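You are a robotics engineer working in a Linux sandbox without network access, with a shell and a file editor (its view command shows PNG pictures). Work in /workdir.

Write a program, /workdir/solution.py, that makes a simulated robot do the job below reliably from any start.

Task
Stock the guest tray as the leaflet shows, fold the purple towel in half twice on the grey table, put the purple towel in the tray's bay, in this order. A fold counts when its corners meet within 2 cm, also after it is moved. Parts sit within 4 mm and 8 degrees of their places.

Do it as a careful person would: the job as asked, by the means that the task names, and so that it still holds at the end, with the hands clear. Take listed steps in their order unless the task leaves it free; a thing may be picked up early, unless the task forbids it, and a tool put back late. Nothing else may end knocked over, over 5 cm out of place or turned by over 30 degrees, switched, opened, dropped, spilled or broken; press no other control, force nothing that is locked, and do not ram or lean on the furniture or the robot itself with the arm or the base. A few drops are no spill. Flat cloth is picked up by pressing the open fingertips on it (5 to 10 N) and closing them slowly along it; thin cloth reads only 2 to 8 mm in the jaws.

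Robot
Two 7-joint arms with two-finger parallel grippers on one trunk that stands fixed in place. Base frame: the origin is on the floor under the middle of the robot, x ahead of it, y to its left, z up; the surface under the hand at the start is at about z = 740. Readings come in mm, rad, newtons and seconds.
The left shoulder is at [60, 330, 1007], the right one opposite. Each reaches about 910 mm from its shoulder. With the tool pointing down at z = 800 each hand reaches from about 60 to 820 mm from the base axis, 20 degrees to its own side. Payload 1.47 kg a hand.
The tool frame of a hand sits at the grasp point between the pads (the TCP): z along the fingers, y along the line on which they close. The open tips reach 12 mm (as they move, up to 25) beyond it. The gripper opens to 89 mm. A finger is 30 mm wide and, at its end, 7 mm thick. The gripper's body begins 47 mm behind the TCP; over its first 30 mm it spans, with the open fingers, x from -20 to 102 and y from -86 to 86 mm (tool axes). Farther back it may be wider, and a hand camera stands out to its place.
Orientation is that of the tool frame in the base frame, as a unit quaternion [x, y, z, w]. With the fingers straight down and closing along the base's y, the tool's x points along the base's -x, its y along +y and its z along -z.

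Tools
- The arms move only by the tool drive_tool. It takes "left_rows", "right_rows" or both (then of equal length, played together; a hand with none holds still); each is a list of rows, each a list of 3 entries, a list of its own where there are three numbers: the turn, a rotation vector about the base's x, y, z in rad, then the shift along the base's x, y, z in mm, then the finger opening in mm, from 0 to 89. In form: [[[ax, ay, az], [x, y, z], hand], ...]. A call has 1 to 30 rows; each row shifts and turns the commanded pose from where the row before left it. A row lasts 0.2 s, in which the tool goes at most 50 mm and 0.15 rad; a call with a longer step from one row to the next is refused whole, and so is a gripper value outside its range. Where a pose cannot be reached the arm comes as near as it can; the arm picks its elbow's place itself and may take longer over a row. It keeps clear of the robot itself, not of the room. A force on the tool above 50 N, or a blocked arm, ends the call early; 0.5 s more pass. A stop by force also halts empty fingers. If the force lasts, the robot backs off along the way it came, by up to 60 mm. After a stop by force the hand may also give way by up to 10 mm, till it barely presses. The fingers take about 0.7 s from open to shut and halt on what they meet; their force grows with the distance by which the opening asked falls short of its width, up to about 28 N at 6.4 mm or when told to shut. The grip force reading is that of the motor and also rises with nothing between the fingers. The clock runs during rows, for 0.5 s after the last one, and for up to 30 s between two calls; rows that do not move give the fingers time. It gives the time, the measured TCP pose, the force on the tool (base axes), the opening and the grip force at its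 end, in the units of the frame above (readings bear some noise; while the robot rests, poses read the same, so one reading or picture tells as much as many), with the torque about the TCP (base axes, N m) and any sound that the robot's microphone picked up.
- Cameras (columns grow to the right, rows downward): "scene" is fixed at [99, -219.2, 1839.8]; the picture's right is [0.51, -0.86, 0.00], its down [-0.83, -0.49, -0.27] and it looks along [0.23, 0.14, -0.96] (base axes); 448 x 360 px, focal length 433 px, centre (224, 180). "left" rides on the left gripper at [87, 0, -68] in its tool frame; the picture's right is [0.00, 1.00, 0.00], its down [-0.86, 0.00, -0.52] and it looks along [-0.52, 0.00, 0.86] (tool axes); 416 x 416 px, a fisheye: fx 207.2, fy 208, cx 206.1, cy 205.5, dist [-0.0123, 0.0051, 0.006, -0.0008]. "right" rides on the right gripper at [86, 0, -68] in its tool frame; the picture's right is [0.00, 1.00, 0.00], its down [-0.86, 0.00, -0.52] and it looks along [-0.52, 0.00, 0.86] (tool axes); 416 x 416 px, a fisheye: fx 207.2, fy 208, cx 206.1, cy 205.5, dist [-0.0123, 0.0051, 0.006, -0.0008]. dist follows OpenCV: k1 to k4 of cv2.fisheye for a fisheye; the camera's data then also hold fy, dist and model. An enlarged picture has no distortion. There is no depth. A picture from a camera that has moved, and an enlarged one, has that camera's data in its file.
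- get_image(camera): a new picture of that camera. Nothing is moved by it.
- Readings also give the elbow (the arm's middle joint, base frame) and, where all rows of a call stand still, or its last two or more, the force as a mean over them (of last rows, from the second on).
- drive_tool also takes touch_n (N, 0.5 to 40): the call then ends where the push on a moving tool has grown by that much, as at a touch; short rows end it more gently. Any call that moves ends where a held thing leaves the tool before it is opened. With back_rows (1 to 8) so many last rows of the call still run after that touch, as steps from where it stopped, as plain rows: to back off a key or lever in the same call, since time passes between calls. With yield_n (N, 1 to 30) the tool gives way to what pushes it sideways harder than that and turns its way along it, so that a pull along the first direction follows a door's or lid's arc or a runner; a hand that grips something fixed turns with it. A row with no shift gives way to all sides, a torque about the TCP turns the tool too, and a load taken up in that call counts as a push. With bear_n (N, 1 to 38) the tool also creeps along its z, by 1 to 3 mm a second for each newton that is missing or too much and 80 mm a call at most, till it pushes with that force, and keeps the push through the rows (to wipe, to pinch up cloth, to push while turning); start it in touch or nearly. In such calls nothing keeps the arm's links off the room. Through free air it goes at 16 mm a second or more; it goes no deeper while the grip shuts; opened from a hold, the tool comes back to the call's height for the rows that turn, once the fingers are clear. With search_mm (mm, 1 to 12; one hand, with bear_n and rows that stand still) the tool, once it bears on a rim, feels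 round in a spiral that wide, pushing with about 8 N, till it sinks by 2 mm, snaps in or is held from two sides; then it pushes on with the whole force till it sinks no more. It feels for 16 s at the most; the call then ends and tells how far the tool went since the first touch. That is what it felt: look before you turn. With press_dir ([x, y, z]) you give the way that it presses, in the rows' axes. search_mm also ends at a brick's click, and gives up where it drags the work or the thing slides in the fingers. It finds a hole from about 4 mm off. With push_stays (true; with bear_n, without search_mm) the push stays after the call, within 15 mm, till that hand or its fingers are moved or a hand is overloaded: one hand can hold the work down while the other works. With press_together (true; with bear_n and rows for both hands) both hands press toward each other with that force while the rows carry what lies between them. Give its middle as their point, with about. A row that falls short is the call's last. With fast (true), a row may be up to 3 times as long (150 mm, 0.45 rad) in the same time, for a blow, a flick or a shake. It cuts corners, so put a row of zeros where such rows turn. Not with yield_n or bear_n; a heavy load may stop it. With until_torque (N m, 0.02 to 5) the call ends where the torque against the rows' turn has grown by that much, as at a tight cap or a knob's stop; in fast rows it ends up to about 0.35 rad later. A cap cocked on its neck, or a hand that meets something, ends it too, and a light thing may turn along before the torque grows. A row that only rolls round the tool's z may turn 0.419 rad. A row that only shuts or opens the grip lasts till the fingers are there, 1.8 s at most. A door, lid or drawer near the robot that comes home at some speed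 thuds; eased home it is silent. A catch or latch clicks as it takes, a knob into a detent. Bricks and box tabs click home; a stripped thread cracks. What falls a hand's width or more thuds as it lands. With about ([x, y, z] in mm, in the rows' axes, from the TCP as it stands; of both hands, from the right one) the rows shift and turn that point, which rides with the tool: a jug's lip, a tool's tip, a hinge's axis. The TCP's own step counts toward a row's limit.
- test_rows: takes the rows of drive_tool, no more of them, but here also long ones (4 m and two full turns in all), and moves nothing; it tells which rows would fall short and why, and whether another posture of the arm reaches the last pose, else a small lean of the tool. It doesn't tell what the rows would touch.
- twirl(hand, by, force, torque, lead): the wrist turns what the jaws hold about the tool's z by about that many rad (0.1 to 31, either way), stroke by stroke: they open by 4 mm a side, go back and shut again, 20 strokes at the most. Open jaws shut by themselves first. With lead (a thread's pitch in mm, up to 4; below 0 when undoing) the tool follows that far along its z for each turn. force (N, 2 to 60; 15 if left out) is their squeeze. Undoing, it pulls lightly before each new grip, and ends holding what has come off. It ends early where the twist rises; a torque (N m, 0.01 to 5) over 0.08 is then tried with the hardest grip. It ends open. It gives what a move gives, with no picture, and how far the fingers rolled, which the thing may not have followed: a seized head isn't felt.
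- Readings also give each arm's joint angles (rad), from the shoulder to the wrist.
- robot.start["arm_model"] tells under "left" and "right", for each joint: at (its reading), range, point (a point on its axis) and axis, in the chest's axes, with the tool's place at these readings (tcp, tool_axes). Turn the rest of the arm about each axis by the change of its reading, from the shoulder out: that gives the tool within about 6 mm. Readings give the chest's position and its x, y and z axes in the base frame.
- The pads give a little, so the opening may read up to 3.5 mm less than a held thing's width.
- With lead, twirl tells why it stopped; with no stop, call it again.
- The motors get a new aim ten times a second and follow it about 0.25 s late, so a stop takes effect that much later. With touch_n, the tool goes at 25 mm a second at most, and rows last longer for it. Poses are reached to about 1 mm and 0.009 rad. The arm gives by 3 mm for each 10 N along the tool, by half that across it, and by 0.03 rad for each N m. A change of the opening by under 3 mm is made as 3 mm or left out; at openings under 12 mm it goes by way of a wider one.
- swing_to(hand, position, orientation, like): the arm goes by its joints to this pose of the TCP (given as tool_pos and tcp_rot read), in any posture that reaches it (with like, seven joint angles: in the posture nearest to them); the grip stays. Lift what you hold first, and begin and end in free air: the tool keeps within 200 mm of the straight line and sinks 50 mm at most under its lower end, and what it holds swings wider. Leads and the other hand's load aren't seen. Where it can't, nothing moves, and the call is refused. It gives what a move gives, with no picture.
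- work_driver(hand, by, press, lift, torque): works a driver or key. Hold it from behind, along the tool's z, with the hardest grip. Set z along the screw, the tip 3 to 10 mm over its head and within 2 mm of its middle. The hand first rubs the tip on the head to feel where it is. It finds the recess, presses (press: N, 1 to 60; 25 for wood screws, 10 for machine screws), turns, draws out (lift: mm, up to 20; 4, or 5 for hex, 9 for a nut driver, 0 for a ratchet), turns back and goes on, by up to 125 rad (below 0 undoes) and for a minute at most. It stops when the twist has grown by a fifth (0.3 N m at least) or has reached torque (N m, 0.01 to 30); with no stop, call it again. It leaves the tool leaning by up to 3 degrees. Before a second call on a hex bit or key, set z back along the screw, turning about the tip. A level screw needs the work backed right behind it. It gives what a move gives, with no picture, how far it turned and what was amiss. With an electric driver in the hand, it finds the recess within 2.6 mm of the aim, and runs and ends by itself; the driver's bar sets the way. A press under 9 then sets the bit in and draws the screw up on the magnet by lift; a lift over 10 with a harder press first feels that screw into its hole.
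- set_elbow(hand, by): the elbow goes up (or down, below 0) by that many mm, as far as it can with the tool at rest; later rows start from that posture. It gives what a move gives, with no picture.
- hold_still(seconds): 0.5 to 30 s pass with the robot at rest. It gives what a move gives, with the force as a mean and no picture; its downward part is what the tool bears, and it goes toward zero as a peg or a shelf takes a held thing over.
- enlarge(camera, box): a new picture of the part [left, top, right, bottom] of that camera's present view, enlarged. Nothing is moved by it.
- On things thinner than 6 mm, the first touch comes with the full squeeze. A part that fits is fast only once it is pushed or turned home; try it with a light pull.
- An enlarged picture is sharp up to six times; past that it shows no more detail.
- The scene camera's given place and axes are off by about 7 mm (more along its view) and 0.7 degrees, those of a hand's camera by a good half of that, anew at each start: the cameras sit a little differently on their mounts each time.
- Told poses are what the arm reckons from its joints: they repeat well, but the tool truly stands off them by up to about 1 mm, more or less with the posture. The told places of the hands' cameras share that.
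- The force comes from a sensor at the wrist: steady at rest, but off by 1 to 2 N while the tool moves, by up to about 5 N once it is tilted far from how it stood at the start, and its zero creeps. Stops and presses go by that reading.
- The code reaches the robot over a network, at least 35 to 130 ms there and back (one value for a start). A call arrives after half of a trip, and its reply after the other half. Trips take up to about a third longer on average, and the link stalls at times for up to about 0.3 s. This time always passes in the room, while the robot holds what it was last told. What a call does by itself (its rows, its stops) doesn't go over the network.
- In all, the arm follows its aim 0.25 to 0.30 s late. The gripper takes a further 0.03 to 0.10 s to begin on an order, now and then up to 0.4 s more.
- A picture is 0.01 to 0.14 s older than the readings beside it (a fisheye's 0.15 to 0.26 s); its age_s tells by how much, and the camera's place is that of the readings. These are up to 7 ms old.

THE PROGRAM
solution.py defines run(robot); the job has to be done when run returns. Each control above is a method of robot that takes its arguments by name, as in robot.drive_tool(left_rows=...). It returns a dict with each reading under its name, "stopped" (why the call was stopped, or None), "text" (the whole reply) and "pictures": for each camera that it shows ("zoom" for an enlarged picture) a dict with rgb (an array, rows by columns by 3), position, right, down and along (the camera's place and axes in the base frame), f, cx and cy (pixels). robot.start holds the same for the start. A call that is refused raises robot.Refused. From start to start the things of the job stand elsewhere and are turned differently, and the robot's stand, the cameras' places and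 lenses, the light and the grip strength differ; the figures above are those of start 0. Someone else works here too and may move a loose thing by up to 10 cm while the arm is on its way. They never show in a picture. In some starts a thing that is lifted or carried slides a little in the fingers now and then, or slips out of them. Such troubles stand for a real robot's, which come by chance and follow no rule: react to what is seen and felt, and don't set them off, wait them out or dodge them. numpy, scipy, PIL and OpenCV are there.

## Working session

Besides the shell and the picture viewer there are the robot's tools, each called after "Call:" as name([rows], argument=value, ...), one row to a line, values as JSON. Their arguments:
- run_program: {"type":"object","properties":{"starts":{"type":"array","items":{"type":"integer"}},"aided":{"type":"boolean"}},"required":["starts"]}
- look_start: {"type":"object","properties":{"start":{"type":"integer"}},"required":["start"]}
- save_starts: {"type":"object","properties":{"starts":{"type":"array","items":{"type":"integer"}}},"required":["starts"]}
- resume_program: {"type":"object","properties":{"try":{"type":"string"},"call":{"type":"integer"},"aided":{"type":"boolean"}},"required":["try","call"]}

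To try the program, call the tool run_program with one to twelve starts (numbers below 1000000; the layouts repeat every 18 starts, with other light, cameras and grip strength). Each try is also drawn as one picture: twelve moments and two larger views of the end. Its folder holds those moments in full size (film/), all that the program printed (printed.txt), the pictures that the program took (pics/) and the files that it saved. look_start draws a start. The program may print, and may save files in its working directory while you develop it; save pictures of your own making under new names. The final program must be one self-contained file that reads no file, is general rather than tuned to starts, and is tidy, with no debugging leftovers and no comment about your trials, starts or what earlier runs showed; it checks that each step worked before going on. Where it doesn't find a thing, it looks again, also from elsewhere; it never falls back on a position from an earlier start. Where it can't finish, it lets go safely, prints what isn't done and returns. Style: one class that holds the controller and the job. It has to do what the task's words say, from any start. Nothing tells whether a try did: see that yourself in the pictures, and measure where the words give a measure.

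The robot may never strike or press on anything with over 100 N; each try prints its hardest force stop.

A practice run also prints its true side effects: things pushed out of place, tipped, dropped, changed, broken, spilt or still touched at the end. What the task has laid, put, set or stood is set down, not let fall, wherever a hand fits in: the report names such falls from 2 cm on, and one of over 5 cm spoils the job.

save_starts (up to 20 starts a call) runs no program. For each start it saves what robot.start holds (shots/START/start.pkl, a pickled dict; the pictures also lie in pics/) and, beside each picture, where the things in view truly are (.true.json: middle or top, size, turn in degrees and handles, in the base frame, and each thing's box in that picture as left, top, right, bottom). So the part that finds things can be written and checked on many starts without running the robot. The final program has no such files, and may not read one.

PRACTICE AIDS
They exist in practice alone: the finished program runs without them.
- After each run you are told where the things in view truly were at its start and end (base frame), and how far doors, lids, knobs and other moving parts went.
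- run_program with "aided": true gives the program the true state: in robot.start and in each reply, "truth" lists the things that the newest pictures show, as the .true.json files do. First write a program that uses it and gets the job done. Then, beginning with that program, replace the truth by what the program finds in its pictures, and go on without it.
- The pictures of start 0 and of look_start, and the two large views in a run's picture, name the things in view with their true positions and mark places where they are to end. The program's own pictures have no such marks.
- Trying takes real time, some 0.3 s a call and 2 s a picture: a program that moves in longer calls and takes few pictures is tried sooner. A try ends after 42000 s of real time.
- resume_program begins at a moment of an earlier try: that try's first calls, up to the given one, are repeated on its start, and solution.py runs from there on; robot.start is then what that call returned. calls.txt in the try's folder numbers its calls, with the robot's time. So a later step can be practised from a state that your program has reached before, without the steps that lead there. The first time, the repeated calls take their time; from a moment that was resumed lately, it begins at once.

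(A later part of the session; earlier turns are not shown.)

```bash
cd /workdir; cat src/a_*.py src/b_*.py
```

```text
"""Stock the guest tray, fold the purple towel twice and lay it in the tray's bay.

Lengths are in mm and angles in rad. A pose is a 4x4 matrix. Everything is found with the hand
cameras, by fitting the outlines of simple solid models to the edges in their pictures.
"""
from functools import lru_cache
from itertools import permutations, product
from types import SimpleNamespace

import cv2
import numpy as np
from scipy import fft, ndimage
from scipy.spatial.transform import Rotation

TABLE = 740.0
UP = np.array([0.0, 0.0, 1.0])
HANDS = ("left", "right")


# ---------------------------------------------------------------------------------------- geometry

def unit(vector):
    vector = np.asarray(vector, float)
    return vector / (np.linalg.norm(vector, axis=-1, keepdims=True) + 1e-12)


def wrap(angle):
    return (angle + np.pi) % (2 * np.pi) - np.pi


def heading(vector):
    return np.arctan2(vector[1], vector[0])


def turn(vector):
    return Rotation.from_rotvec(vector).as_matrix()


def turn_between(first, second):
    """The rotation vector, in base axes, that takes one pose's orientation to another's."""
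    return Rotation.from_matrix(second[:3, :3] @ first[:3, :3].T).as_rotvec()


def arc_between(first, second):
    """The shortest rotation vector that takes one direction to another."""
    axis = np.cross(first, second)
    return unit(axis) * np.arctan2(np.linalg.norm(axis), first @ second)


def frame(position=(0, 0, 0), rotation=np.eye(3)):
    pose = np.eye(4)
    pose[:3, :3], pose[:3, 3] = rotation, position
    return pose


def shifted(pose, shift):
    return frame(pose[:3, 3] + shift, pose[:3, :3])


def inverse(pose):
    return frame(-pose[:3, 3] @ pose[:3, :3], pose[:3, :3].T)


def outward(pose, points):
    """Points given in a pose's frame, as seen from outside it."""
    return np.asarray(points) @ pose[:3, :3].T + pose[:3, 3]


def inward(pose, points):
    return (np.asarray(points) - pose[:3, 3]) @ pose[:3, :3]


def block(x, y, z, radius=0):
    """An upright box with rounded corners, from its spans: middle, half sizes and radius."""
    spans = np.array([x, y, z], float)
    return np.r_[spans.mean(1), np.ptp(spans, axis=1) / 2, radius]


def box_corners(half):
    return np.array(list(product((-1, 1), repeat=3))) * half


def distance(blocks, points):
    """Signed distance from points to the nearest of some blocks."""
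    out = np.abs(points[..., None, :] - blocks[:, :3]) - blocks[:, 3:6]
    radius = blocks[:, 6]
    x, y, z = out[..., 0] + radius, out[..., 1] + radius, out[..., 2]
    side = np.hypot(np.maximum(x, 0), np.maximum(y, 0)) + np.minimum(np.maximum(x, y), 0) - radius
    return (np.hypot(np.maximum(side, 0), np.maximum(z, 0)) + np.minimum(np.maximum(side, z), 0)).min(-1)


def rim(length, width, z, radius=0, x=0, y=0):
    """The corners of a level rectangle with rounded corners."""
    angles = np.linspace(0, np.pi / 2, 7 if radius else 1)
    points = []
    for quarter, (sx, sy) in enumerate(((1, 1), (-1, 1), (-1, -1), (1, -1))):
        for angle in angles + quarter * np.pi / 2:
            points.append([x + sx * (length / 2 - radius) + radius * np.cos(angle),
                           y + sy * (width / 2 - radius) + radius * np.sin(angle), z])
    return np.array(points)


def circle(radius, z, x=0, y=0):
    return rim(2 * radius, 2 * radius, z, radius, x, y)


def along(corners, spacing):
    """Evenly spaced points on a closed polygon, and its direction at each."""
    steps = np.roll(corners, -1, 0) - corners
    lengths = np.linalg.norm(steps, axis=1)
    ends = np.cumsum(lengths)
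    places = np.arange(spacing / 2, ends[-1], spacing)
    side = np.searchsorted(ends, places)
    directions = unit(steps[side])
    return corners[side] + directions * (places - ends[side] + lengths[side])[:, None], directions


def surface_points(blocks, spacing):
    points = []
    for solid in blocks:
        for z in np.linspace(-solid[5], solid[5], int(2 * solid[5] / spacing) + 2):
            points.append(along(rim(*2 * solid[3:5], solid[2] + z, solid[6], *solid[:2]), spacing / 2)[0])
    return np.concatenate(points)


def fingertip(opening):
    """How far the fingertips reach beyond the TCP."""
    return float(np.interp(opening, [0, 15, 28, 44, 56, 70, 89], [24.6, 25.2, 25.1, 23.7, 22, 18.8, 12.5]))


def gripper_blocks(opening):
    """The gripper, its camera and the wrist, in the tool frame."""
    tip, gap = fingertip(opening), opening / 2
    blocks = [block((-20, 37), (-52, 52), (-150, -47), 15), block((30, 102), (-26, 26), (-112, -47)),
              block((-53, -30), (-25, 25), (-115, -75)), block((-52, 52), (-52, 52), (-290, -140), 50)]
    for side in (-1, 1):
        for wide, thick, near, far in ((15, 8, 0, 10), (15, 12, 10, 30), (16, 20, 30, 40), (19, 30, 40, 52),
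                                       (19, 41, 52, 85)):
            blocks.append(block((-wide, wide), (side * gap, side * (gap + thick)), (tip - far, tip - near)))
    return np.array(blocks)


# ------------------------------------------------------------------------------------------ models

def make_shape(blocks, hulls=(), lines=(), spacing=3.0, halo=1.5, **more):
    """Blocks give the bulk, hulls the silhouette and lines the edges that show from above."""
    blocks = np.array(blocks)
    return SimpleNamespace(blocks=blocks, hulls=[np.concatenate(hull) for hull in hulls], lines=list(lines),
                           half=(np.abs(blocks[:, :3]) + blocks[:, 3:6]).max(0), spacing=spacing, halo=halo, **more)


def make_thing(name, pose):
    return SimpleNamespace(name=name, shape=SHAPES[name], pose=pose, support=0.0, seen=0, rating=0.0)


BOTTLES = ("yellow", "pink", "green")
FLAT = ("dish", "rack", "soap")
ROUND = (*BOTTLES, "mug")
PARTS = (*FLAT, *ROUND)
GROUNDS = ("board", "towel", "tray")
# Ratings above which a thing is taken to be there, and above which there is no need to look further.
SURE, PLAIN = 0.3, 0.48
RINGS = ((87.5, 101.9), (123.1, 61.8), (51.9, 61.8))
SEATS = {"dish": (87.5, -85.7, 28), "rack": (87.5, -85.7, 26.5), "soap": (87.5, -85.7, 45), "mug": (87.5, -5.4, 48)}
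BAY = (-54.5, 0, 7)
SLATS = (-30, -10, 10, 30)
# Hue, its tolerance (both in degrees) and the least saturation, in Lab colours with the table as grey.
COLOURS = {"yellow": (89, 10, 0.45), "pink": (16, 22, 0.2), "green": (136, 20, 0.25), "mug": (-90, 22, 0.1),
           "soap": (69, 8, 0.39), "board": (70, 12, 0.18), "towel": (-48, 16, 0.22), "cream": (70, 60, 0.032)}
TRAY_BLOCKS = [block((-145, 145), (-125, 125), (0, 7)), block((30, 145), (-125, 125), (0, 24.5)),
               block((-145, -139), (-125, 125), (0, 24.5)), block((-145, 30), (119, 125), (0, 24.5)),
               block((-145, 30), (-125, -119), (0, 24.5))]
DECK_LINES = [circle(26.7, 24.6, 87.5, -5.4), rim(90.5, 60.3, 25, 0, 87.5, -85.7), rim(115, 173, 25, 0, 87.5, 38.3),
              *(circle(radius, 25.25, *ring) for ring in RINGS for radius in (20.7, 15.5))]
SHAPES = {
    "fingers": make_shape(
        [block((0, 1), (0, 1), (-99, -98))], spacing=1.5,
        hulls=[[rim(28.8, 6.5, 11.7, 0, -1.1, 49.05 * side), rim(28.8, 9, -12, 0, -1.1, 50.3 * side)] for side in (-1, 1)]),
    "tray": make_shape(TRAY_BLOCKS, [[rim(290, 250, 1), rim(290, 250, 24.5)]], DECK_LINES, halo=-1),
    "deck": make_shape(TRAY_BLOCKS, lines=DECK_LINES),
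    "board": make_shape([block((-150, 150), (-85, 85), (0, 9))], lines=[rim(300, 170, 9)], spacing=6.0, halo=-1),
    "leaflet": make_shape([block((0.5 * z - 3, 200), (-250, 250), (z, z + 30)) for z in range(0, 270, 30)]),
    "walls": make_shape([block((-900, 900), span, (0, 900)) for span in ((15, 500), (-1950, -1470))]),
    "towel": make_shape([block((-173, 173), (-123, 123), (0, 4))], halo=-9),
    "bundle": make_shape([block((-68, 68), (-50, 50), (-50, 50))]),
    "dish": make_shape(
        [block((-42.5, 42.5), (-28, 28), (-9, -6), 8)]
        + [block((-37, 37), (25.4 * side, 28 * side), (-9, 9)) for side in (-1, 1)]
        + [block((39.9 * side, 42.5 * side), (-23, 23), (-9, 9)) for side in (-1, 1)],
        hulls=[[rim(85, 56, 8.6, 8), rim(84, 55, -8, 8)]], lines=[rim(85, 56, 8.6, 8), rim(79.8, 50.8, 9, 6)]),
    "rack": make_shape(
        [block((x - 5, x + 5), (-22, 22), (0, 4.5)) for x in SLATS]
        + [block((-35, 35), (y - 3, y + 3), (-4.5, 0)) for y in (-15, 15)],
        lines=[rim(9.6, 43.8, 4.5, x=x) for x in SLATS]),
    "soap": make_shape(
        [block((-31, 31), (-20, 20), (-7, 7), 8), block((-25, 25), (-14, 14), (-13, 13), 3)],
        hulls=[[rim(45.5 + 17 * np.cos(a), 23.5 + 17 * np.cos(a), side * (5 + 8.25 * np.sin(a)), 0.1 + 8.5 * np.cos(a))
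                for a in np.linspace(0, np.pi / 2, 5) for side in (-1, 1)]]),
    "mug": make_shape(
        [block((-28.3, 28.3), (-28.3, 28.3), (20, 41), 28.3), block((-25, 25), (-25, 25), (-41, 20), 25)],
        hulls=[[circle(28.6, 41), circle(25, -41)]], lines=[circle(28.6, 41), circle(25.5, 41)]),
    **dict.fromkeys(BOTTLES, make_shape(
        [block((-14, 14), (-14, 14), (-41, 22), 14), block((-10, 10), (-10, 10), (22, 41), 10)],
        hulls=[[circle(13, -41), circle(14, -38), circle(14, 21), circle(10.4, 26)],
               [circle(10.3, 27), circle(10.3, 40.6)]],
        lines=[circle(10.3, 40.6)], spacing=2.0)),
}
```

```bash
cd /workdir; cat src/c_*.py src/d_find.py
```

```text
# ------------------------------------------------------------------------------------------ vision

# How far the shift and the turn of a free thing, and of one that rests level, may be from a guess.
FREE_DOUBT = (9, 9, 5, 0.1, 0.1, 0.3)
LEVEL_DOUBT = (9, 9, 0.01, 1e-4, 1e-4, 0.3)


def eye_pose(view):
    return view.tool @ view.camera.correction @ view.mount


def project(view, points):
    """Pixel places of points; those behind the camera land far outside the picture."""
    x, y, z = np.moveaxis(inward(eye_pose(view), points), -1, 0)
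    if view.fisheye is None:
        scale = 1 / np.maximum(z, 1e-3)
    else:
        off = np.hypot(x, y) + 1e-9
        angle = np.minimum(np.arctan2(off, z), 1.6)
        square, (k1, k2, k3, k4) = angle * angle, view.fisheye
        scale = angle * (1 + square * (k1 + square * (k2 + square * (k3 + square * k4)))) / off
    return np.stack([x * scale, y * scale], -1) * view.focal + view.centre


def sample(image, pixels):
    places = np.clip(pixels - 0.5, -9, 999).astype(np.float32)
    return cv2.remap(image, places, None, cv2.INTER_LINEAR)


def make_view(picture, camera, tool, opening):
    """A picture with its camera, in Lab colours, and the part of it that shows the room."""
    axes = Rotation.from_matrix(np.array([picture[name] for name in ("right", "down", "along")]).T).as_matrix()
    view = SimpleNamespace(mount=inverse(tool) @ frame(picture["position"], axes), camera=camera, tool=tool,
                           focal=np.array([picture["f"], picture.get("fy", picture["f"])]),
                           centre=np.array([picture["cx"], picture["cy"]]),
                           fisheye=np.array(picture["dist"]) if picture.get("model") else None)
    rgb = cv2.GaussianBlur(np.asarray(picture["rgb"], np.float32), (0, 0), 0.7)
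    rows, columns = np.indices(rgb.shape[:2])
    room = np.ones(rgb.shape[:2], np.uint8)
    if view.fisheye is not None:
        room[np.hypot(columns - view.centre[0], rows - view.centre[1]) > 1.07 * view.focal[0]] = 0
        room[rows > view.centre[1] + 0.6 * view.focal[1]] = 0
    for solid in (block((-60, 38), (-52, 52), (-48, -46)), *gripper_blocks(opening)[4:]):
        corners = solid[:3] + box_corners(solid[3:6] + 1)
        pixels = np.clip(project(view, outward(tool, corners)), -9999, 9999)
        cv2.fillConvexPoly(room, cv2.convexHull(pixels.astype(np.int32)), 0)
    view.room = cv2.erode(room, np.ones((5, 5), np.uint8), borderValue=0).astype(np.float32)
    if camera.grey is None:
        camera.grey = table_grey(view, rgb)
    view.rgb = rgb * (0.55 / camera.grey)
    view.lab = cv2.cvtColor(np.clip(view.rgb * 0.75, 0, 1), cv2.COLOR_RGB2Lab)
    view.exposed = ((view.lab[..., 0] > 5) & (rgb.max(2) < 240)).astype(np.float32)
    view.colours = {}
    return view


def table_grey(view, rgb):
    """The colour of the grey table in a wide picture: the commonest of its pale colours."""
    ground = ground_grid(eye_pose(view)[:2, 3], 260, 5, TABLE)
    pixels = project(view, ground)
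    colours = sample(rgb, pixels)[sample(view.room, pixels) > 0.5]
    pale = colours[(np.ptp(colours, axis=1) < 0.27 * colours.max(1)) & (colours.max(1) > 60)]
    pale = pale[pale.sum(1) >= np.percentile(pale.sum(1), 35)]
    return np.median(pale, 0).astype(np.float32)


def ground_grid(middle, reach, cell, z):
    """A level grid of points; x grows with the column and y with the row."""
    x, y = np.meshgrid(*(at + np.arange(-far, far + cell / 2, cell) for at, far in zip(middle, np.ones(2) * reach)))
    return np.stack([x, y, np.full_like(x, z, float)], -1)


def outline(shape, eye):
    """Points and directions of the edges that a shape shows to an eye in its own frame."""
    loops = [line for line in shape.lines if eye[2] > line[0, 2] + 5 or not shape.hulls]
    for hull in shape.hulls:
        rays = hull - eye
        ahead = unit(rays.mean(0))
        right = unit(np.cross(ahead, [0.31, 0.55, 0.13]))
        flat = rays @ np.c_[right, np.cross(ahead, right)] / np.maximum(rays @ ahead, 1)[:, None]
        loops.append(hull[cv2.convexHull(flat.astype(np.float32), returnPoints=False)[:, 0]])
    points, directions = zip(*(along(loop, shape.spacing) for loop in loops))
    return np.concatenate(points), np.concatenate(directions)


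def in_sight(view, points, thing, others):
    """Which points on a thing are hidden neither by the gripper, nor by itself or others."""
    seen = sample(view.room, project(view, points)[None])[0] > 0.5
    eye = eye_pose(view)[:3, 3]
    rays = points[:, None] + unit(eye - points)[:, None] * np.r_[2.5, 5, 8:130:7][:, None]
    for other in [thing] + [other for other in others if other is not thing]:
        local = inward(other.pose, rays[seen])
        near = (np.abs(local) < other.shape.half + 3).all(-1)
        hidden = np.zeros(near.shape, bool)
        hidden[near] = distance(other.shape.blocks, local[near]) < (-0.7 if other is thing else other.shape.halo)
        seen[seen] = ~hidden.any(1)
    return seen


def match_edges(view, thing, others, reach):
    """For each visible point of a thing's outline, the likeliest edge within reach in a picture.

    Gives the points, the growth of their image offset per mm, that offset and the edge's clearness.
    """
    points, directions = outline(thing.shape, inward(thing.pose, eye_pose(view)[:3, 3]))
    points, directions = outward(thing.pose, points), directions @ thing.pose[:3, :3].T
    seen = in_sight(view, points, thing, others)
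    if seen.sum() < 8:
        return None
    points, directions = points[seen], directions[seen]
    pixels = project(view, points)
    slopes = project(view, points[:, None] + np.eye(3)) - pixels[:, None]
    tangents = unit(np.einsum("ni,nij->nj", directions, slopes))
    normals = tangents[:, ::-1] * [-1, 1]
    growth = np.einsum("nij,nj->ni", slopes, normals)
    span = max(2.0, reach * np.median(np.linalg.norm(growth, axis=1)))
    steps = np.arange(-np.ceil(span) - 2, np.ceil(span) + 3)
    strips = [sample(view.lab, (pixels + side * tangents)[:, None] + normals[:, None] * steps[:, None])
              for side in (-1.5, 0, 1.5)]
    across = np.linalg.norm(np.gradient(sum(strips) / 3, axis=1), axis=2)
    lengthwise = np.linalg.norm(strips[2] - strips[0], axis=2) / 3
    before, middle, after = across[:, :-2], across[:, 1:-1], across[:, 2:]
    strength = np.maximum(middle - 1.5 * lengthwise[:, 1:-1], 0) ** 2
    clearness = strength / (strength + 0.8 ** 2) * ((middle >= before) & (middle > after))
    best = np.argmax(clearness * middle ** 0.3 * np.exp(-2 * (steps[1:-1] / span) ** 2), axis=1)
    before, middle, after, clearness = (v[np.arange(len(best)), best] for v in (before, middle, after, clearness))
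    offset = steps[1:-1][best] + np.clip((after - before) / (2 * (2 * middle - before - after) + 1e-6), -1, 1)
    return points, growth, offset, clearness


def fit(things, views, others=(), reaches=(5, 3, 2, 1.2, 1), doubt=FREE_DOUBT, axes=np.eye(3), camera=None):
    """Move things until their outlines lie on the edges in the views, and rate each by its support.

    doubt tells how far shift and turn, in the given axes, may depart from the first guess. With a
    camera, the place of that camera on its hand is found too.
    """
    size = 6 * len(things) + 6
    stiffness = np.diag(1 / np.r_[np.tile(doubt, len(things)), np.ones(6)] ** 2)
    frames = np.kron(np.eye(size // 3), axes)
    stiffness = frames @ stiffness @ frames.T
    if camera:
        stiffness[-6:, -6:] = camera.stiffness
    gone = np.zeros(size)
    for reach in reaches:
        equations, offsets, weights, spans = [], [], [], []
        for index, thing in enumerate(things):
            support = count = 0
            for view in views:
                matches = match_edges(view, thing, others, reach)
                if matches is None:
                    continue
                points, growth, offset, clearness = matches
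                scale = np.linalg.norm(growth, axis=1)
                noise = np.hypot(0.4, 0.2 * scale)
                rows = np.zeros((len(points), size))
                rows[:, 6 * index:6 * index + 6] = np.c_[growth, np.cross(points - thing.pose[:3, 3], growth)]
                if view.camera is camera:
                    local = growth @ view.tool[:3, :3]
                    rows[:, -6:] = -np.c_[local, np.cross(inward(view.tool, points), local)]
                equations.append(rows / noise[:, None])
                offsets.append(offset / noise)
                weights.append(clearness / 6)
                spans.append(np.maximum(1, reach * scale / noise / 3))
                support += np.sum(clearness * np.exp(-(offset / noise / 2.5) ** 2))
                count += len(points)
            thing.support, thing.seen = support / (count + 15), count
        if not equations:
            return None
        equations, offsets, weights, spans = map(np.concatenate, (equations, offsets, weights, spans))
        step = np.zeros(size)
        for tighten in (2, 1, 1, 1):
            weighted = equations.T * (weights / (1 + ((equations @ step - offsets) / spans / tighten) ** 2))
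            firmness = weighted @ equations + stiffness
            step = np.linalg.solve(firmness, weighted @ offsets - stiffness @ gone)
        gone += step
        for thing, move in zip(things, step.reshape(-1, 6)):
            thing.pose = frame(thing.pose[:3, 3] + move[:3], turn(move[3:]) @ thing.pose[:3, :3])
        if camera:
            camera.correction = frame(step[-6:-3], turn(step[-3:])) @ camera.correction
    return firmness[-6:, -6:]


def calibrate_on_fingers(views):
    """Find a camera's place from its open fingers, which alone stay dark in all its wide pictures."""
    view = SimpleNamespace(**vars(views[0]))
    camera = view.camera
    lightness = np.minimum(np.max([each.lab[..., 0] for each in views], 0), 30)
    view.lab, view.room = np.dstack([lightness] * 3), np.ones_like(view.room)
    fingers = make_thing("fingers", view.tool)
    camera.stiffness = np.diag(1 / np.array([6, 4, 6, 0.002, 0.002, 0.003]) ** 2)
    firmness = fit([fingers], [view], reaches=(14, 10, 7, 5, 3, 2, 1), doubt=[1e-4] * 3 + [1e-6] * 3, camera=camera)
    if fingers.support > 0.35:
        camera.stiffness = 4 * firmness
    else:
        camera.correction = np.eye(4)


def colour_map(view, name):
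    """How much each pixel has the colour of a thing, from 0 to 1."""
    if name not in view.colours:
        hue, tolerance, saturation = COLOURS[name]
        light, a, b = np.moveaxis(view.lab, -1, 0)
        off = np.abs(wrap(np.arctan2(b, a) - np.radians(hue))) / np.radians(tolerance)
        vivid = np.hypot(a, b) / (light + 16) / saturation
        share = np.clip(2.5 - 2 * off, 0, 1) * np.clip(5 * vivid - 4.5, 0, 1) * (light > 4)
        view.colours[name] = share.astype(np.float32)
    return view.colours[name]


def mosaic(views, name, ground):
    """How much the points of a grid have the colour of a thing, as a mean over views."""
    total, count = 0, 0.2
    for view in views:
        pixels = project(view, ground)
        room = sample(view.room, pixels)
        total, count = total + room * sample(colour_map(view, name), pixels), count + room
    return total / count


def peaks(scores, count, apart):
    """Layer, row and column of the best few separate maxima in a stack of score maps."""
    best, found = scores.max(0), []
    for _ in range(count):
        row, column = np.unravel_index(best.argmax(), best.shape)
        found.append((scores[:, row, column].argmax(), row, column))
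        best[max(row - apart, 0):row + apart + 1, max(column - apart, 0):column + apart + 1] = -9
    return found


def spectra(stencils, shape):
    """Fourier transforms that slide centred stencils over a map of some shape."""
    half = stencils.shape[1] // 2
    padded = np.zeros((len(stencils), *(fft.next_fast_len(side + half + 1) for side in shape)), np.complex64)
    padded[:, :2 * half + 1, :2 * half + 1] = stencils
    return fft.fft2(np.roll(padded, (-half, -half), (1, 2))).conj()


def slide(transforms, field):
    spectrum = fft.fft2(field.astype(np.complex64), transforms.shape[1:])
    return np.array([fft.ifft2(spectrum * each)[:len(field), :field.shape[1]].real for each in transforms])


def outline_scores(points, directions, views, ground, yaws):
    """How well a level outline, at each yaw and place of a grid, meets edges that run its way."""
    cell = ground[0, 1, 0] - ground[0, 0, 0]
    size = int(np.linalg.norm(points[:, :2], axis=1).max() / cell) + 2
    stencils = np.zeros((len(yaws), 2 * size + 1, 2 * size + 1), np.complex64)
    for stencil, spin in zip(stencils, np.exp(1j * yaws)):
        places = (points[:, 0] + 1j * points[:, 1]) * spin / cell + size * (1 + 1j)
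        normals = 1j * (directions[:, 0] + 1j * directions[:, 1]) * spin
        np.add.at(stencil, (np.rint(places.imag).astype(int), np.rint(places.real).astype(int)), normals ** 2)
    transforms = spectra(stencils / len(points), ground.shape[:2])
    scores, cover = np.zeros((len(yaws), *ground.shape[:2]), np.float32), 0.7
    for view in views:
        pixels = project(view, ground)
        weight = sample(view.room, pixels) * np.clip(2.2 * unit(eye_pose(view)[:3, 3] - ground)[..., 2] - 0.9, 0, 1)
        down, across = np.gradient(sample(view.lab, pixels), axis=(0, 1))
        field = ((across + 1j * down) ** 2).sum(2)
        field = ndimage.gaussian_filter(field / (np.abs(field) + 1.2 ** 2) * weight, 0.7)
        for score, match in zip(scores, slide(transforms, field)):
            score += 0.25 * match + 0.75 * cv2.dilate(match, np.ones((5, 5), np.uint8))
        cover = cover + ndimage.uniform_filter(weight, size)
    return scores / cover.astype(np.float32)


def beside(thing, points, margin):
    """Which points lie off the ground that a level thing covers."""
    return (np.abs(inward(thing.pose, points)) > thing.shape.half + margin)[..., :2].any(-1)


def outline_guesses(name, views, zone, others):
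    """Level poses within a zone at which a flat thing's outline shows."""
    shape = SHAPES[name]
    points, directions = outline(shape, np.array([0, 0, 5000.0]))
    top = 5 if name == "soap" else points[:, 2].max()
    middle = (points.max(0) + points.min(0)) * [0.5, 0.5, 0] + UP * top
    large = name in ("tray", "board")
    yaws = np.radians(np.arange(0, 360 if name == "tray" else 180, 3 if large else 6))
    ground = ground_grid(*zone, 3 if large else 2, TABLE + top)
    if not large:
        heights = ground_height(ground.reshape(-1, 3), others).reshape(ground.shape[:2])
        ground[..., 2] += shape.half[2] + np.maximum(heights - TABLE, 7)
    scores = outline_scores(points - middle, directions, views, ground, yaws)
    if name in COLOURS:
        scores *= 0.2 + ndimage.uniform_filter(mosaic(views, name, ground), int(shape.half[1] / 2))
    for thing in others:
        if thing.name == "leaflet":
            scores *= inward(thing.pose, ground)[..., 0] < -12
        elif thing.name == "tray" and large:
            scores *= beside(thing, ground, 10)
    return [frame(ground[row, column], turn(UP * yaws[layer])) @ frame(-middle)
            for layer, row, column in peaks(scores, 3, 10)]


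def colour_guesses(name, views, zone):
    """Standing and lying poses within a zone that would fill a round thing with its colour."""
    radius = SHAPES[name].half[0]
    standing = np.mean([mosaic(views, name, ground_grid(*zone, 2, TABLE + z)) for z in (25, 45, 65, 85)], 0)
    ground = ground_grid(*zone, 2, TABLE + 4 + radius)
    flat = mosaic(views, name, ground)
    guesses = [frame([*ground[row, column, :2], TABLE + 48])
               for _, row, column in peaks(cv2.GaussianBlur(standing, (0, 0), radius / 4)[None], 2, 12)
               if standing[row, column] > 0.25]
    yaws = np.radians(np.arange(0, 180, 7.5))
    stencils = np.array([(np.abs(ground_grid((0, 0), 50, 2, 0) @ turn(UP * yaw)) < [41, radius, 1]).all(2)
                         for yaw in yaws])
    scores = slide(spectra(stencils / stencils.sum((1, 2), keepdims=True), flat.shape), flat)
    for layer, row, column in peaks(scores, 2, 25):
        if scores[layer, row, column] > 0.3:
            guesses += [frame(ground[row, column], turn(UP * yaws[layer]) @ turn([0, way * np.pi / 2, 0]))
                        for way in (-1, 1)]
    return guesses


def colour_share(thing, colour, views, others):
    """The share of a thing's visible outside that has a colour, glare and deep shade left aside."""
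    hits = count = 0
    for view in views:
        points, _ = outline(thing.shape, inward(thing.pose, eye_pose(view)[:3, 3]))
        points = outward(thing.pose, points)
        points = points[in_sight(view, points, thing, others)]
        if len(points):
            inside = project(view, 0.75 * points + 0.25 * thing.pose[:3, 3])[None]
            hits += sample(colour_map(view, colour) * view.exposed, inside).sum()
            count += sample(view.exposed, inside).sum()
    return (hits + 2) / (count + 5)


def rating(thing, views, others):
    """How well a fitted thing agrees with the views; above SURE it is taken to be there."""
    share = colour_share(thing, thing.name, views, others) if thing.name in COLOURS else 1
    if thing.name == "dish":
        share = 1 - colour_share(thing, "board", views, others)
    return thing.support * min(1, share / 0.6)


def refit(name, pose, views, others, reaches=(7, 5, 3, 2, 1.2), **options):
    """A thing fitted to the views from a first guess, with its rating."""
    thing, others = make_thing(name, pose), [other for other in others if other.name != name]
    options.setdefault("doubt", FREE_DOUBT if name in PARTS else LEVEL_DOUBT)
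    fit([thing], views, others, reaches, **options)
    thing.rating = rating(thing, views, others)
    return thing


def refit_expected(name, pose, views, others, departures, **options):
    """Like refit, for a part that is expected close to a pose but may have made one of some departures."""
    expected = refit(name, pose, views, others, (3, 2, 1.2, 1), **options)
    departed = best_of(refit(name, departure @ pose, views, others, **options) for departure in departures)
    return departed if departed.rating > 1.12 * expected.rating else expected


def ground_height(points, things):
    """The height of the table, with the board, towel or tray on it, under each of some points."""
    heights = np.full(len(points), TABLE)
    for ground in (thing for thing in things if thing.name in GROUNDS):
        blocks = ground.shape.blocks
        over = (np.abs(inward(ground.pose, points)[:, None] - blocks[:, :3]) < blocks[:, 3:6])[..., :2].all(2)
        heights += (over * (blocks[:, 2] + blocks[:, 5])).max(1)
    return heights


def levelled(name, pose, others):
    """The nearest pose in which a part rests level on the ground under its middle, or in its seat."""
    axis, half = pose[:3, 2], SHAPES[name].half
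    standing = abs(axis[2]) > 0.7
    rotation = turn(arc_between(axis, UP * np.sign(axis[2]) if standing else unit(axis * [1, 1, 0]))) @ pose[:3, :3]
    height = ground_height(pose[None, :3, 3], others)[0] + (half[2] if standing else half[0] - 3 * (name == "mug"))
    for tray in (thing for thing in others if thing.name == "tray" and name in FLAT):
        if np.linalg.norm((inward(tray.pose, pose[:3, 3]) - SEATS[name])[:2]) < 7:
            height = TABLE + SEATS[name][2]
    return frame([*pose[:2, 3], height], rotation)


def refit_resting(name, pose, views, others):
    """Like refit, but a part is tried both level and leaning, as it does over the board's edge."""
    tries = [refit(name, pose, views, others)]
    level = levelled(name, tries[0].pose, others)
    if name in FLAT:
        tries += [refit(name, level @ frame(rotation=turn(lean)), views, others)
                  for lean in ([0.22, 0, 0], [-0.22, 0, 0], [0, 0.22, 0], [0, -0.22, 0])]
    best = best_of(tries)
    resting = refit(name, level, views, others, doubt=LEVEL_DOUBT)
    if resting.rating > 0.88 * best.rating:
        return resting
    points = outward(best.pose, surface_points(best.shape.blocks, 8))
    sunk = (ground_height(points, [other for other in others if other.name != "tray"]) - points[:, 2]).max()
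    best.pose = shifted(best.pose, UP * np.clip(sunk - 1, 0, 4))
    return best


def best_of(things):
    return max(things, key=lambda thing: thing.rating)


def find(name, views, zone, others, hints=()):
    """A thing as found within a zone (middle and reach) or at one of some likely poses; see its rating."""
    if name in ROUND:
        guesses = [levelled(name, guess, others) for guess in colour_guesses(name, views, zone)]
    else:
        guesses = outline_guesses(name, views, zone, others)
    found = [refit(name, guess, views, others) for guess in guesses] or [make_thing(name, frame([*zone[0], TABLE]))]
    best = refit_resting(name, best_of(found).pose, views, others) if name in PARTS else best_of(found)
    return best_of([best, *(refit(name, hint, views, others) for hint in hints)])


def find_seats(tray, views):
    """Where the leaflet puts each part, in the tray's frame; a bottle goes into the ring of its colour."""
    def agreement(rings):
        return sum(mosaic(views, name, outward(tray.pose, circle(18, 25, *ring))[None]).mean()
                   for name, ring in zip(BOTTLES, rings))
    rings = max(permutations(RINGS), key=agreement)
    places = {**SEATS, **{name: (*ring, 48) for name, ring in zip(BOTTLES, rings)}}
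    return {name: frame(place) for name, place in places.items()}


def find_leaflet(views, tray):
    """The leaflet, from where its cream and brown paper begins behind the other things."""
    ground, yaws = ground_grid((660, -100), (140, 520), 4, TABLE + 2), np.radians(np.arange(-20, 21, 2.0))
    paper = np.maximum(mosaic(views, "cream", ground), mosaic(views, "board", ground)) * beside(tray, ground, 30)
    x, y, _ = np.moveaxis(np.array([ground_grid((0, 0), 272, 4, 0) @ turn(UP * yaw) for yaw in yaws]), -1, 0)
    stencils = 2.0 * ((x > 2) & (x < 40) & (np.abs(y) < 210)) - ((np.abs(x) < 40) & (np.abs(y) < 250))
    layer, row, column = peaks(slide(spectra(stencils, paper.shape), paper), 1, 1)[0]
    return make_thing("leaflet", frame([*ground[row, column, :2], TABLE], turn(UP * yaws[layer])))


def find_walls(views):
    """The walls beside the table, from where its grey gives way to cream on the left."""
    ground, surplus = ground_grid((500, 580), (160, 180), 4, TABLE), 0
    for view in views:
        pixels = project(view, ground)
        surplus = surplus + (sample(view.room, pixels) * (sample(colour_map(view, "cream"), pixels) - 0.6)).sum(1)
    return make_thing("walls", frame([500, ground[np.cumsum(surplus).argmin(), 0, 1], TABLE]))


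def find_brink(views):
    """The x of the table's near edge, where the dark floor gives way to it."""
    ground = ground_grid((260, -100), (120, 400), 2, TABLE)
    total, count = 0, 0.1
    for view in views:
        pixels = project(view, ground)
        room = sample(view.room, pixels)
        total, count = total + room * sample(view.lab[..., 0], pixels), count + room
    light = np.median(total / count, 0)
    rise = np.diff(light[:-10]).argmax()
    return ground[0, rise + (light[rise:] > 0.9 * light[rise + 8]).argmax(), 0]


def find_towel(views, height, yaw=None):
    """The towel with its size and corners (near left, near right, far right, far left), or None."""
    ground = ground_grid((450, -100), (300, 600), 2, TABLE + height)
    purple = cv2.morphologyEx((mosaic(views, "towel", ground) > 0.5).astype(np.uint8), cv2.MORPH_OPEN, np.ones((3, 3)))
    joined = cv2.morphologyEx(purple, cv2.MORPH_CLOSE, np.ones((23, 23)))
    borders, _ = cv2.findContours(joined, cv2.RETR_EXTERNAL, cv2.CHAIN_APPROX_NONE)
    border = max(borders, key=cv2.contourArea, default=None)
    if border is None or cv2.contourArea(border) < 800:
        return None
    points = ground[border[:, 0, 1], border[:, 0, 0]]
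    yaw = wrap(4 * np.radians(cv2.minAreaRect(border)[2])) / 4 if yaw is None else yaw
    axes = frame(rotation=turn(UP * yaw))
    local, corners = inward(axes, points), []
    for diagonal in np.array([[-1, 1, 0], [-1, -1, 0], [1, -1, 0], [1, 1, 0]]):
        corner = local[(local @ diagonal).argmax()].copy()
        inside = (corner - local) * diagonal
        for axis in (0, 1):
            edge = (inside[:, axis] < 12) & (np.abs(inside[:, 1 - axis] - 32) < 20)
            corner[axis] = local[edge, axis].mean() if edge.any() else corner[axis]
        corners.append(corner - 1.5 * diagonal)
    corners = outward(axes, corners)
    ahead = corners[2] + corners[3] - corners[0] - corners[1]
    towel = make_thing("towel", frame([*corners.mean(0)[:2], TABLE], turn(UP * heading(ahead))))
    towel.corners, towel.border = corners, points
    towel.size = np.ptp(inward(towel.pose, points), axis=0)[:2] - 4
    towel.rating = 4 * cv2.contourArea(border) / np.prod(towel.size + 4)
    return towel


def towel_misfit(towel, views, height):
    """How long a stretch shows ground just inside the towel's known border, or purple just outside it."""
    diagonals = np.sign(inward(towel.pose, towel.corners))[:, :2] @ towel.pose[:3, :2].T
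    inner, outer = (along(towel.corners * [1, 1, 0] + margin * diagonals, 4)[0] + UP * TABLE for margin in (-12, 12))
    stretch = 0
    for view in views:
        bare, purple = view.room * (colour_map(view, "towel") < 0.3), view.room * (colour_map(view, "towel") > 0.7)
        stretch += 4 * sample(bare, project(view, inner + UP * height / 3)[None]).sum()
        stretch += 4 * sample(purple, project(view, outer + [[UP * 0], [UP * height]])).min(0).sum()
    return stretch
```

```bash
cd /workdir; cat src/d_plan.py src/e_cloth.py
```

```text
# ---------------------------------------------------------------------------------------- planning

SHOULDERS = {"left": np.array([60.0, 330, 1007]), "right": np.array([60.0, -330, 1007])}
# Where the tools wait and where they look over the table from, and which way their cameras stand out.
PARKING = {"left": (300, 480, 60), "right": (340, -540, 0)}
SURVEY = {"left": ((400, 330, -90), (363, 400, 0), (363, 230, 0), (363, 60, 0), (400, 140, 90), (400, 350, 90)),
          "right": ((440, -150, 90), (430, -340, 90), (400, -400, 0), (430, -480, -90), (430, -300, -90),
                    (450, -100, -90))}
PARTS_ZONE = ((410, 240), (230, 400))
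TRAY_ZONE = ((430, -400), (260, 340))
TABLE_ZONE = ((430, -20), (260, 660))
# How far below its top a flat part is gripped.
GRIP_DEPTH = {"dish": 10, "rack": 7, "soap": 16}
# How much poorer the hold is on a flat part's ends than on its long sides.
END_GRIP_COST = {"dish": 9, "rack": 5, "soap": 1.5}
# The height above the table that the fingertips keep over the rim round a flat part's seat.
TIP_FLOOR = {"dish": 26, "rack": 38.5, "soap": 38.5}
# How far a part may be from its seat, sideways, in height and in angle.
PLAY = {name: np.array([3.2, 4, 0.11] if name in ("rack", "soap") else [4.5, 4.5, 0.12]) for name in PARTS}
# How much more is allowed before a part that has been put right is handled again.
LENIENCE = 1.35
# Where a part that meets the rim of its seat is tried, along the closing line and across it.
NUDGES = ((0, 0, 0), (1.9, 0, 0), (-1.9, 0, 0), (0, 1.9, 0), (0, -1.9, 0))
# The height above which nothing stands but the leaflet.
CLEAR = TABLE + 108


def pointing_down(position, camera_heading, lean=(0, 0, 0)):
    return frame(position, turn(lean) @ turn(UP * camera_heading) @ np.diag([1.0, -1, -1]))


def backed(pose, by):
    return pose @ frame(UP * -by)


def bearing(hand, position):
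    return heading(position - SHOULDERS[hand])


def posture(hand, pose):
    """A tool's lean, and its swivel, which is 0 when the camera points away from the shoulder."""
    lean = arc_between(-UP, pose[:3, 2])
    return lean, wrap(heading(turn(-lean) @ pose[:3, 0]) - bearing(hand, pose[:3, 3]))


def wrist_offset(hand, pose):
    """Where the wrist stands from the shoulder, seen from above."""
    return (backed(pose, 250)[:3, 3] - SHOULDERS[hand])[:2]


def handy_joints(hand, pose):
    """Joint angles near the best posture for a tool pose; the left elbow leans inward, away from the wall."""
    aim, swivel = bearing(hand, pose[:3, 3]), posture(hand, pose)[1]
    stretch = np.clip((np.linalg.norm(wrist_offset(hand, pose)) - 360) / 200, -0.5 * (hand == "left"), 1.3)
    if hand == "left":
        forward, sideways = 0.75 * stretch - 0.25, 0.7
        roll = np.arctan2(sideways, -forward)
        angles = [-aim - roll, -np.hypot(forward, sideways), roll, 2.3 - 0.9 * stretch, sideways, 1.2, swivel]
    else:
        angles = [aim - 0.4, 1.2 * stretch - 0.4, 0.4, 2.3 - 0.9 * stretch, 0.15 - 0.6 * stretch, 1.2, -swivel]
    return [float(angle) for angle in angles]


def glide(hand, start, end, count):
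    """Poses on a straight line, turning the way round that the wrist allows."""
    (lean, swivel), (last_lean, last_swivel) = posture(hand, start), posture(hand, end)
    poses = []
    for share in np.linspace(0, 1, count + 1)[1:]:
        position = start[:3, 3] + share * (end - start)[:3, 3]
        poses.append(pointing_down(position, bearing(hand, position) + swivel + share * (last_swivel - swivel),
                                   lean + share * (last_lean - lean)))
    return poses


def strain(hand, pose):
    """How awkward a tool pose is for an arm; infinite if it is plainly out of reach."""
    lean, swivel = posture(hand, pose)
    wrist = wrist_offset(hand, pose)
    reach = np.linalg.norm(wrist)
    if abs(swivel) > 2.75 or reach > 690 or np.linalg.norm(lean) > (0.65 if hand == "left" else 1.3):
        return np.inf
    leaning_in = max(0, pose[:2, 2] @ wrist / reach)
    return ((swivel / 2.4) ** 4 + np.linalg.norm(lean) + 3 * lean @ lean + (max(0, reach - 620) / 50) ** 2
            + leaning_in * max(0, 450 - reach) / 25)


@lru_cache(None)
def gripper_points(opening):
    blocks = gripper_blocks(opening)
    tips = list(product(range(-12, 13, 4), (-opening / 2 - 4, opening / 2 + 4), [fingertip(opening)]))
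    return np.concatenate([surface_points(blocks[:4], 36), surface_points(blocks[4:], 16), tips])


def forearm_points(pose):
    """How far to either side the forearm may bulge out above a tool."""
    return backed(pose, 250)[:3, 3] + [[0, 125, 50], [0, -125, 50]]


def gaps(points, things):
    """The distance from each point to the nearest thing, as far as it is under 50 mm."""
    nearest = np.full(len(points), 50.0)
    for thing in things:
        local = inward(thing.pose, points)
        near = (np.abs(local) < thing.shape.half + 50).all(1)
        nearest[near] = np.minimum(nearest[near], distance(thing.shape.blocks, local[near]))
    return nearest


def crowding(pose, opening, things):
    """How little room the gripper has at a pose; infinite if it would touch something."""
    local = gripper_points(round(opening))
    points, allowance = outward(pose, local), 5 * (local[:, 2] < -20)
    if gaps(forearm_points(pose), things).min() < 0:
        return np.inf
    floor = np.minimum(points[:, 2] - TABLE, gaps(points, [thing for thing in things if thing.name in GROUNDS]))
    side = (gaps(points, [thing for thing in things if thing.name not in GROUNDS]) - allowance / 2).min()
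    if (floor - allowance).min() < 1 or side < 1.5:
        return np.inf
    return 4 * max(0, 1 - side / 14) ** 2


def grip(point, closing, down, pitch, width, depth):
    """A tool pose, pitched about its closing line, whose fingers shut on a width and reach past a point."""
    approach = turn(closing * pitch) @ down
    reach = (depth - 15 * abs(np.sin(pitch))) / np.cos(pitch)
    rotation = np.c_[np.cross(closing, approach), closing, approach]
    return frame(point + approach * (reach - fingertip(width)), rotation)


def grips(thing):
    """Ways to take a part as it lies: the tool's pose, the width met, the most room round it and a cost."""
    pose, half, found = thing.pose, thing.shape.half, []
    if thing.name in FLAT:
        top = outward(pose, UP * half[2])
        pitches = (0, 0.2, -0.2, 0.4, -0.4)
        for axis, way, aside, pitch, share in product((1, 0), (1, -1), (0, 9, -9), pitches, (1, 0.7)):
            width, depth = 2 * half[axis], share * GRIP_DEPTH[thing.name]
            if share == 1 or abs(pitch) < 0.3:
                take = grip(top + aside * pose[:3, 1 - axis], way * pose[:3, axis], -pose[:3, 2], pitch, width, depth)
                cost = 0.08 * abs(aside) + 8 * abs(pitch) + 8 * (1 - share) + END_GRIP_COST[thing.name] * (axis == 0)
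                found.append((take, width, 89 - width, cost))
        if thing.name == "rack":
            found += [(grip(top, way * pose[:3, 0], -pose[:3, 2], 0, 30, 4), 30, 3.5, 9) for way in (1, -1)]
    elif pose[2, 2] > 0.7:
        point, width = outward(pose, UP * (26 if thing.name == "mug" else 14)), 2 * half[0]
        for yaw, pitch in product(np.radians(np.arange(0, 360, 15)), (0, 0.4, -0.4)):
            closing = unit(np.cross(pose[:3, 2], turn(UP * yaw)[0]))
            found.append((grip(point, closing, -pose[:3, 2], pitch, width, 11 + 12 * abs(pitch)), width, 16, 0))
    else:
        point, width = outward(pose, UP * 8), 2 * half[0]
        for pitch, way, roll in product((-0.35, 0, 0.35, 0.6, 0.8, 1.0), (1, -1), (0, 0.3, -0.3)):
            down = turn(pose[:3, 2] * roll) @ -UP
            closing, depth = way * unit(np.cross(pose[:3, 2], down)), min(half[0] - 3.5, 20) - 20 * abs(roll)
            found.append((grip(point, closing, down, way * pitch, width, depth), width, 16, 25 * abs(roll)))
    return found


def turns_of(name, pose, alike=True):
    """A pose turned about its upright; if alike, only as the part's symmetry makes it look the same."""
    step = 180 if alike and name in FLAT else 15
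    return [pose @ frame(rotation=turn(UP * yaw)) for yaw in np.radians(np.arange(0, 360, step))]


def nearest_turn(name, goal, pose):
    """Of the poses that a part's symmetry makes the same as a goal, the one nearest to a pose."""
    if name in FLAT:
        return min(turns_of(name, goal), key=lambda each: np.linalg.norm(turn_between(pose, each)))
    return frame(goal[:3, 3], turn(arc_between(pose[:3, 2], goal[:3, 2])) @ pose[:3, :3])


def misfit(name, pose, goal):
    """How far a part is from a goal, sideways, in height and in angle, its symmetry set aside."""
    error = (pose - goal)[:3, 3]
    angle = np.linalg.norm(turn_between(pose, nearest_turn(name, goal, pose)))
    return np.array([np.hypot(*error[:2]), abs(error[2]), angle])


def free_spots(thing, things, shunned):
    """A few standing poses for a part on clear ground that both hands reach, the best first.

    shunned gives poses to stay away from, each with a distance.
    """
    name, half = thing.name, thing.shape.half
    lying = name in ROUND and thing.pose[2, 2] < 0.7
    under = circle(np.hypot(half[0], half[2 if lying else 1]) + 7, TABLE + 15)
    standing = [other for other in things if other.name not in ("board", "towel")]
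    # The towel keeps a lying bottle from rolling, but is a poor floor for a standing one.
    on_towel = -3 if lying else 1 if name in FLAT else 3
    rated, spots = [], []
    for x, y in product(range(330, 511, 15), range(-150, 261, 15)):
        heights = ground_height(under + [x, y, 0], things) - TABLE
        room = gaps(under + [x, y, 0], standing).min()
        reach = max(np.hypot(x - shoulder[0], y - shoulder[1]) for shoulder in SHOULDERS.values())
        if np.ptp(heights) < (5 if name in FLAT else 1) and heights.max() < 10 and room > 7 and reach < 660:
            cost = np.ptp(heights) / 2 + (heights.max() == 4) * on_towel + (50 - room) / 10 + np.hypot(x - 410, y - 40) / 120
            rated.append((cost, (x, y, TABLE + heights.max() + half[2])))
    for _, place in sorted(rated):
        if len(spots) < 4 and all(np.linalg.norm(pose[:3, 3] - place) > apart for pose, apart in shunned):
            spots.append(frame(place))
            shunned = [*shunned, (spots[-1], 50)]
    return spots


def placings(plan, place, others, direct):
    """Ways to set down in its seat, or at a free spot, what a hand holds as planned, the best first.

    A round part that is held too squarely from the side to be stood up is laid down again, its top toward the right arm.
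    """
    options, goals, extra = [], turns_of(plan.name, place, direct), 0 if direct else 4
    if direct and plan.name in FLAT:
        others = [other for other in others if other.name not in FLAT]
    lay = not direct and plan.name in ROUND and plan.hold[2, 2] > (-0.7 if plan.hand == "left" else -0.3)
    if lay:
        lying = levelled(plan.name, frame(place[:3, 3], pointing_down(UP, 0)[:3, :3] @ plan.hold[:3, :3]), others)
        goals, extra = [frame(lying[:3, 3], goal[:3, :3] @ lying[:3, :3]) for goal in goals], 14
    for goal in sorted(goals, key=lambda goal: strain(plan.hand, goal @ inverse(plan.hold)))[:16]:
        put = goal @ inverse(plan.hold)
        cost = strain(plan.hand, put) + 0.15 * abs(posture(plan.hand, put)[1] - posture(plan.hand, plan.take)[1])
        if np.isfinite(cost):
            cost += crowding(shifted(put, UP * 3), plan.width + plan.slack / 2, others)
        if np.isfinite(cost):
            cost += plan.cost + extra + 2 * lay * goal[:3, 2] @ unit((goal[:3, 3] - SHOULDERS["right"]) * [1, 1, 0])
            options.append(SimpleNamespace(**{**vars(plan), "cost": cost, "goal": goal, "put": put, "direct": direct}))
    return sorted(options, key=lambda option: option.cost)


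def takings(hand, thing, others):
    """Ways for a hand to take a part, the best first."""
    options, grounds = [], [other for other in others if other.name in GROUNDS]
    for take, width, room, cost in grips(thing):
        cost += strain(hand, take)
        if np.isfinite(cost):
            cost, slack = min((cost + crowding(take, width + slack, others) + (16 - slack) / 6, slack)
                              for slack in {min(16, room), min(10, room)})
        if np.isfinite(cost) and np.isfinite(crowding(shifted(take, UP), width, grounds)):
            options.append(SimpleNamespace(name=thing.name, hand=hand, cost=cost, take=take, width=width, slack=slack,
                                           hold=inverse(take) @ thing.pose))
    return sorted(options, key=lambda option: option.cost)


def raised(pose, plan=None, spare=0):
    """A tool pose, lifted if need be until the gripper and what it holds pass over everything."""
    points = gripper_points(50)
    if plan:
        points = np.r_[points, outward(plan.hold, box_corners(SHAPES[plan.name].half))]
    return shifted(pose, UP * max(0, CLEAR + spare - outward(pose, points)[:, 2].min()))


def route(hand, start, end, plan=None):
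    """Poses that lead up, across and down from one pose to another."""
    across = glide(hand, raised(start, plan), raised(end, plan), 5)
    return [raised(pose, plan) for pose in (start, *across)] + [end]


# The room that the hands need between the flat towel and other things.
TOWEL_ROOM = {"board": 12, "tray": 30, "leaflet": 30}
# By the towel's number of layers: how high it may lie.
THICKNESS = {1: 9, 2: 17, 4: 32}
# The least width that the jaws read when they hold all its layers.
HELD = {1: 2.2, 2: 6.4, 4: 8.8}
FOLD = dict(reach=50, more=6, ahead=-1, shift=8.5, narrow=4)
# The folded towel is scooped up along its diagonal, at this offset from where its four corners meet.
DIAGONAL = np.array([0.8, -0.6, 0])
SCOOP = np.array([54.0, -38, 0])
CARRY = dict(lean=0.2, opening=79, bear=9, over=2, until=60)
# How far along the diagonal and how high the fingertips go, to lift it without dragging and to lay it flat again.
LIFTING = ((16, 27), (34, 55), (44, 150))
LAYING = ((120, 170), (105, 140), (63, 82), (22, 44), (0, 32))


def towel_lack(pose, things, brink):
    """How much room the flat towel lacks at a pose: for the fingers, the cameras and the bent left arm."""
    length, width, _ = 2 * SHAPES["towel"].half
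    edges = outward(pose, along(rim(length, width, 4), 20)[0])
    cameras = outward(pose, ground_grid((0, 0), (length / 2 - 13, width / 2 + 87), 20, 70).reshape(-1, 3))
    reach = np.linalg.norm((outward(pose, [[43 - length / 2, width / 2 - 15, 0]]) - SHOULDERS["left"])[:, :2], axis=1)
    lacks = [brink + 2 - edges[:, 0], 5 - gaps(cameras, things), 312 - reach]
    lacks += [TOWEL_ROOM.get(thing.name, 30) - gaps(edges, [thing]) for thing in things]
    return np.linalg.norm(np.maximum(np.concatenate(lacks), 0), 4)


def towel_spot(towel, things, brink):
    """Where the flat towel should lie to be folded, or None if it lies well enough."""
    sides = [thing for thing in things if thing.name != "leaflet"]
    spot = min((frame((brink + 6 + towel.shape.half[0], y, TABLE)) for y in range(-300, 300, 4)),
               key=lambda pose: towel_lack(pose, sides, brink) + abs((pose - towel.pose)[1, 3]) / 40)
    return spot if towel_lack(towel.pose, things, brink) > towel_lack(spot, things, brink) + 7 else None


def room_spot(towel, tool, opening, things, brink):
    """Where the folded towel should lie for the right hand to have room at a pose on it, or None if it has."""
    gripper = outward(tool, gripper_points(opening))
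    tips = gripper[gripper[:, 2] < TABLE + 12]
    edges = outward(towel.pose, along(rim(SHAPES["towel"].half[0], towel.size[1], 4), 20)[0])

    def lack(shift):
        lacks = [9 - gaps(gripper + shift, things), 3 - gaps(edges + shift, things),
                 brink + 8 - (tips + shift)[:, 0], brink - (edges + shift)[:, 0]]
        return np.concatenate(lacks).max()

    def cost(shift):
        far = max(np.linalg.norm((towel.corners[0] + shift - SHOULDERS["right"])[:2]) - 600, 0)
        return max(lack(shift), 0) + max(lack(0.8 * shift), 0) / 2 + np.linalg.norm(shift) / 25 + far / 8

    best = min((turn(UP * angle) @ [length, 0, 0]
                for angle, length in product(np.radians(np.arange(-105, 106, 15)), range(20, 151, 15))), key=cost)
    return shifted(towel.pose, best) if lack(np.zeros(3)) > max(lack(best), 0) + 3 else None


def pinching(tip, direction, side, lean, opening=0):
    """The tool pose that has a fingertip at a point, the other finger being behind it along a direction.

    The fingers lean into that direction, and the camera stands out to its left (side 1) or right (-1).
    """
    tool = pointing_down(tip, heading(direction) + side * np.pi / 2, np.cross(direction, UP) * lean)
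    return shifted(backed(tool, fingertip(opening)), -opening / 2 * (direction * np.cos(lean) + UP * np.sin(lean)))


def closing(opening):
    """Openings that shut the jaws slowly."""
    return [*np.arange(11.4, opening - 3, 3.4)[::-1], 0, 0]


def at_height(point, height):
    return np.array([*point[:2], TABLE + height])


def laying(tray, side, way):
    """Tool poses that trail the hanging towel into the bay, along it one way or the other, and their direction."""
    goal = tray @ frame(BAY, turn(UP * (way * np.pi / 2 + 0.07)))
    last, direction = outward(goal, SCOOP + [-79, 65, 0]), goal[:3, :3] @ DIAGONAL
    return [pinching(last + direction * out + UP * up, direction, side, CARRY["lean"], 14) for out, up in LAYING], direction
```

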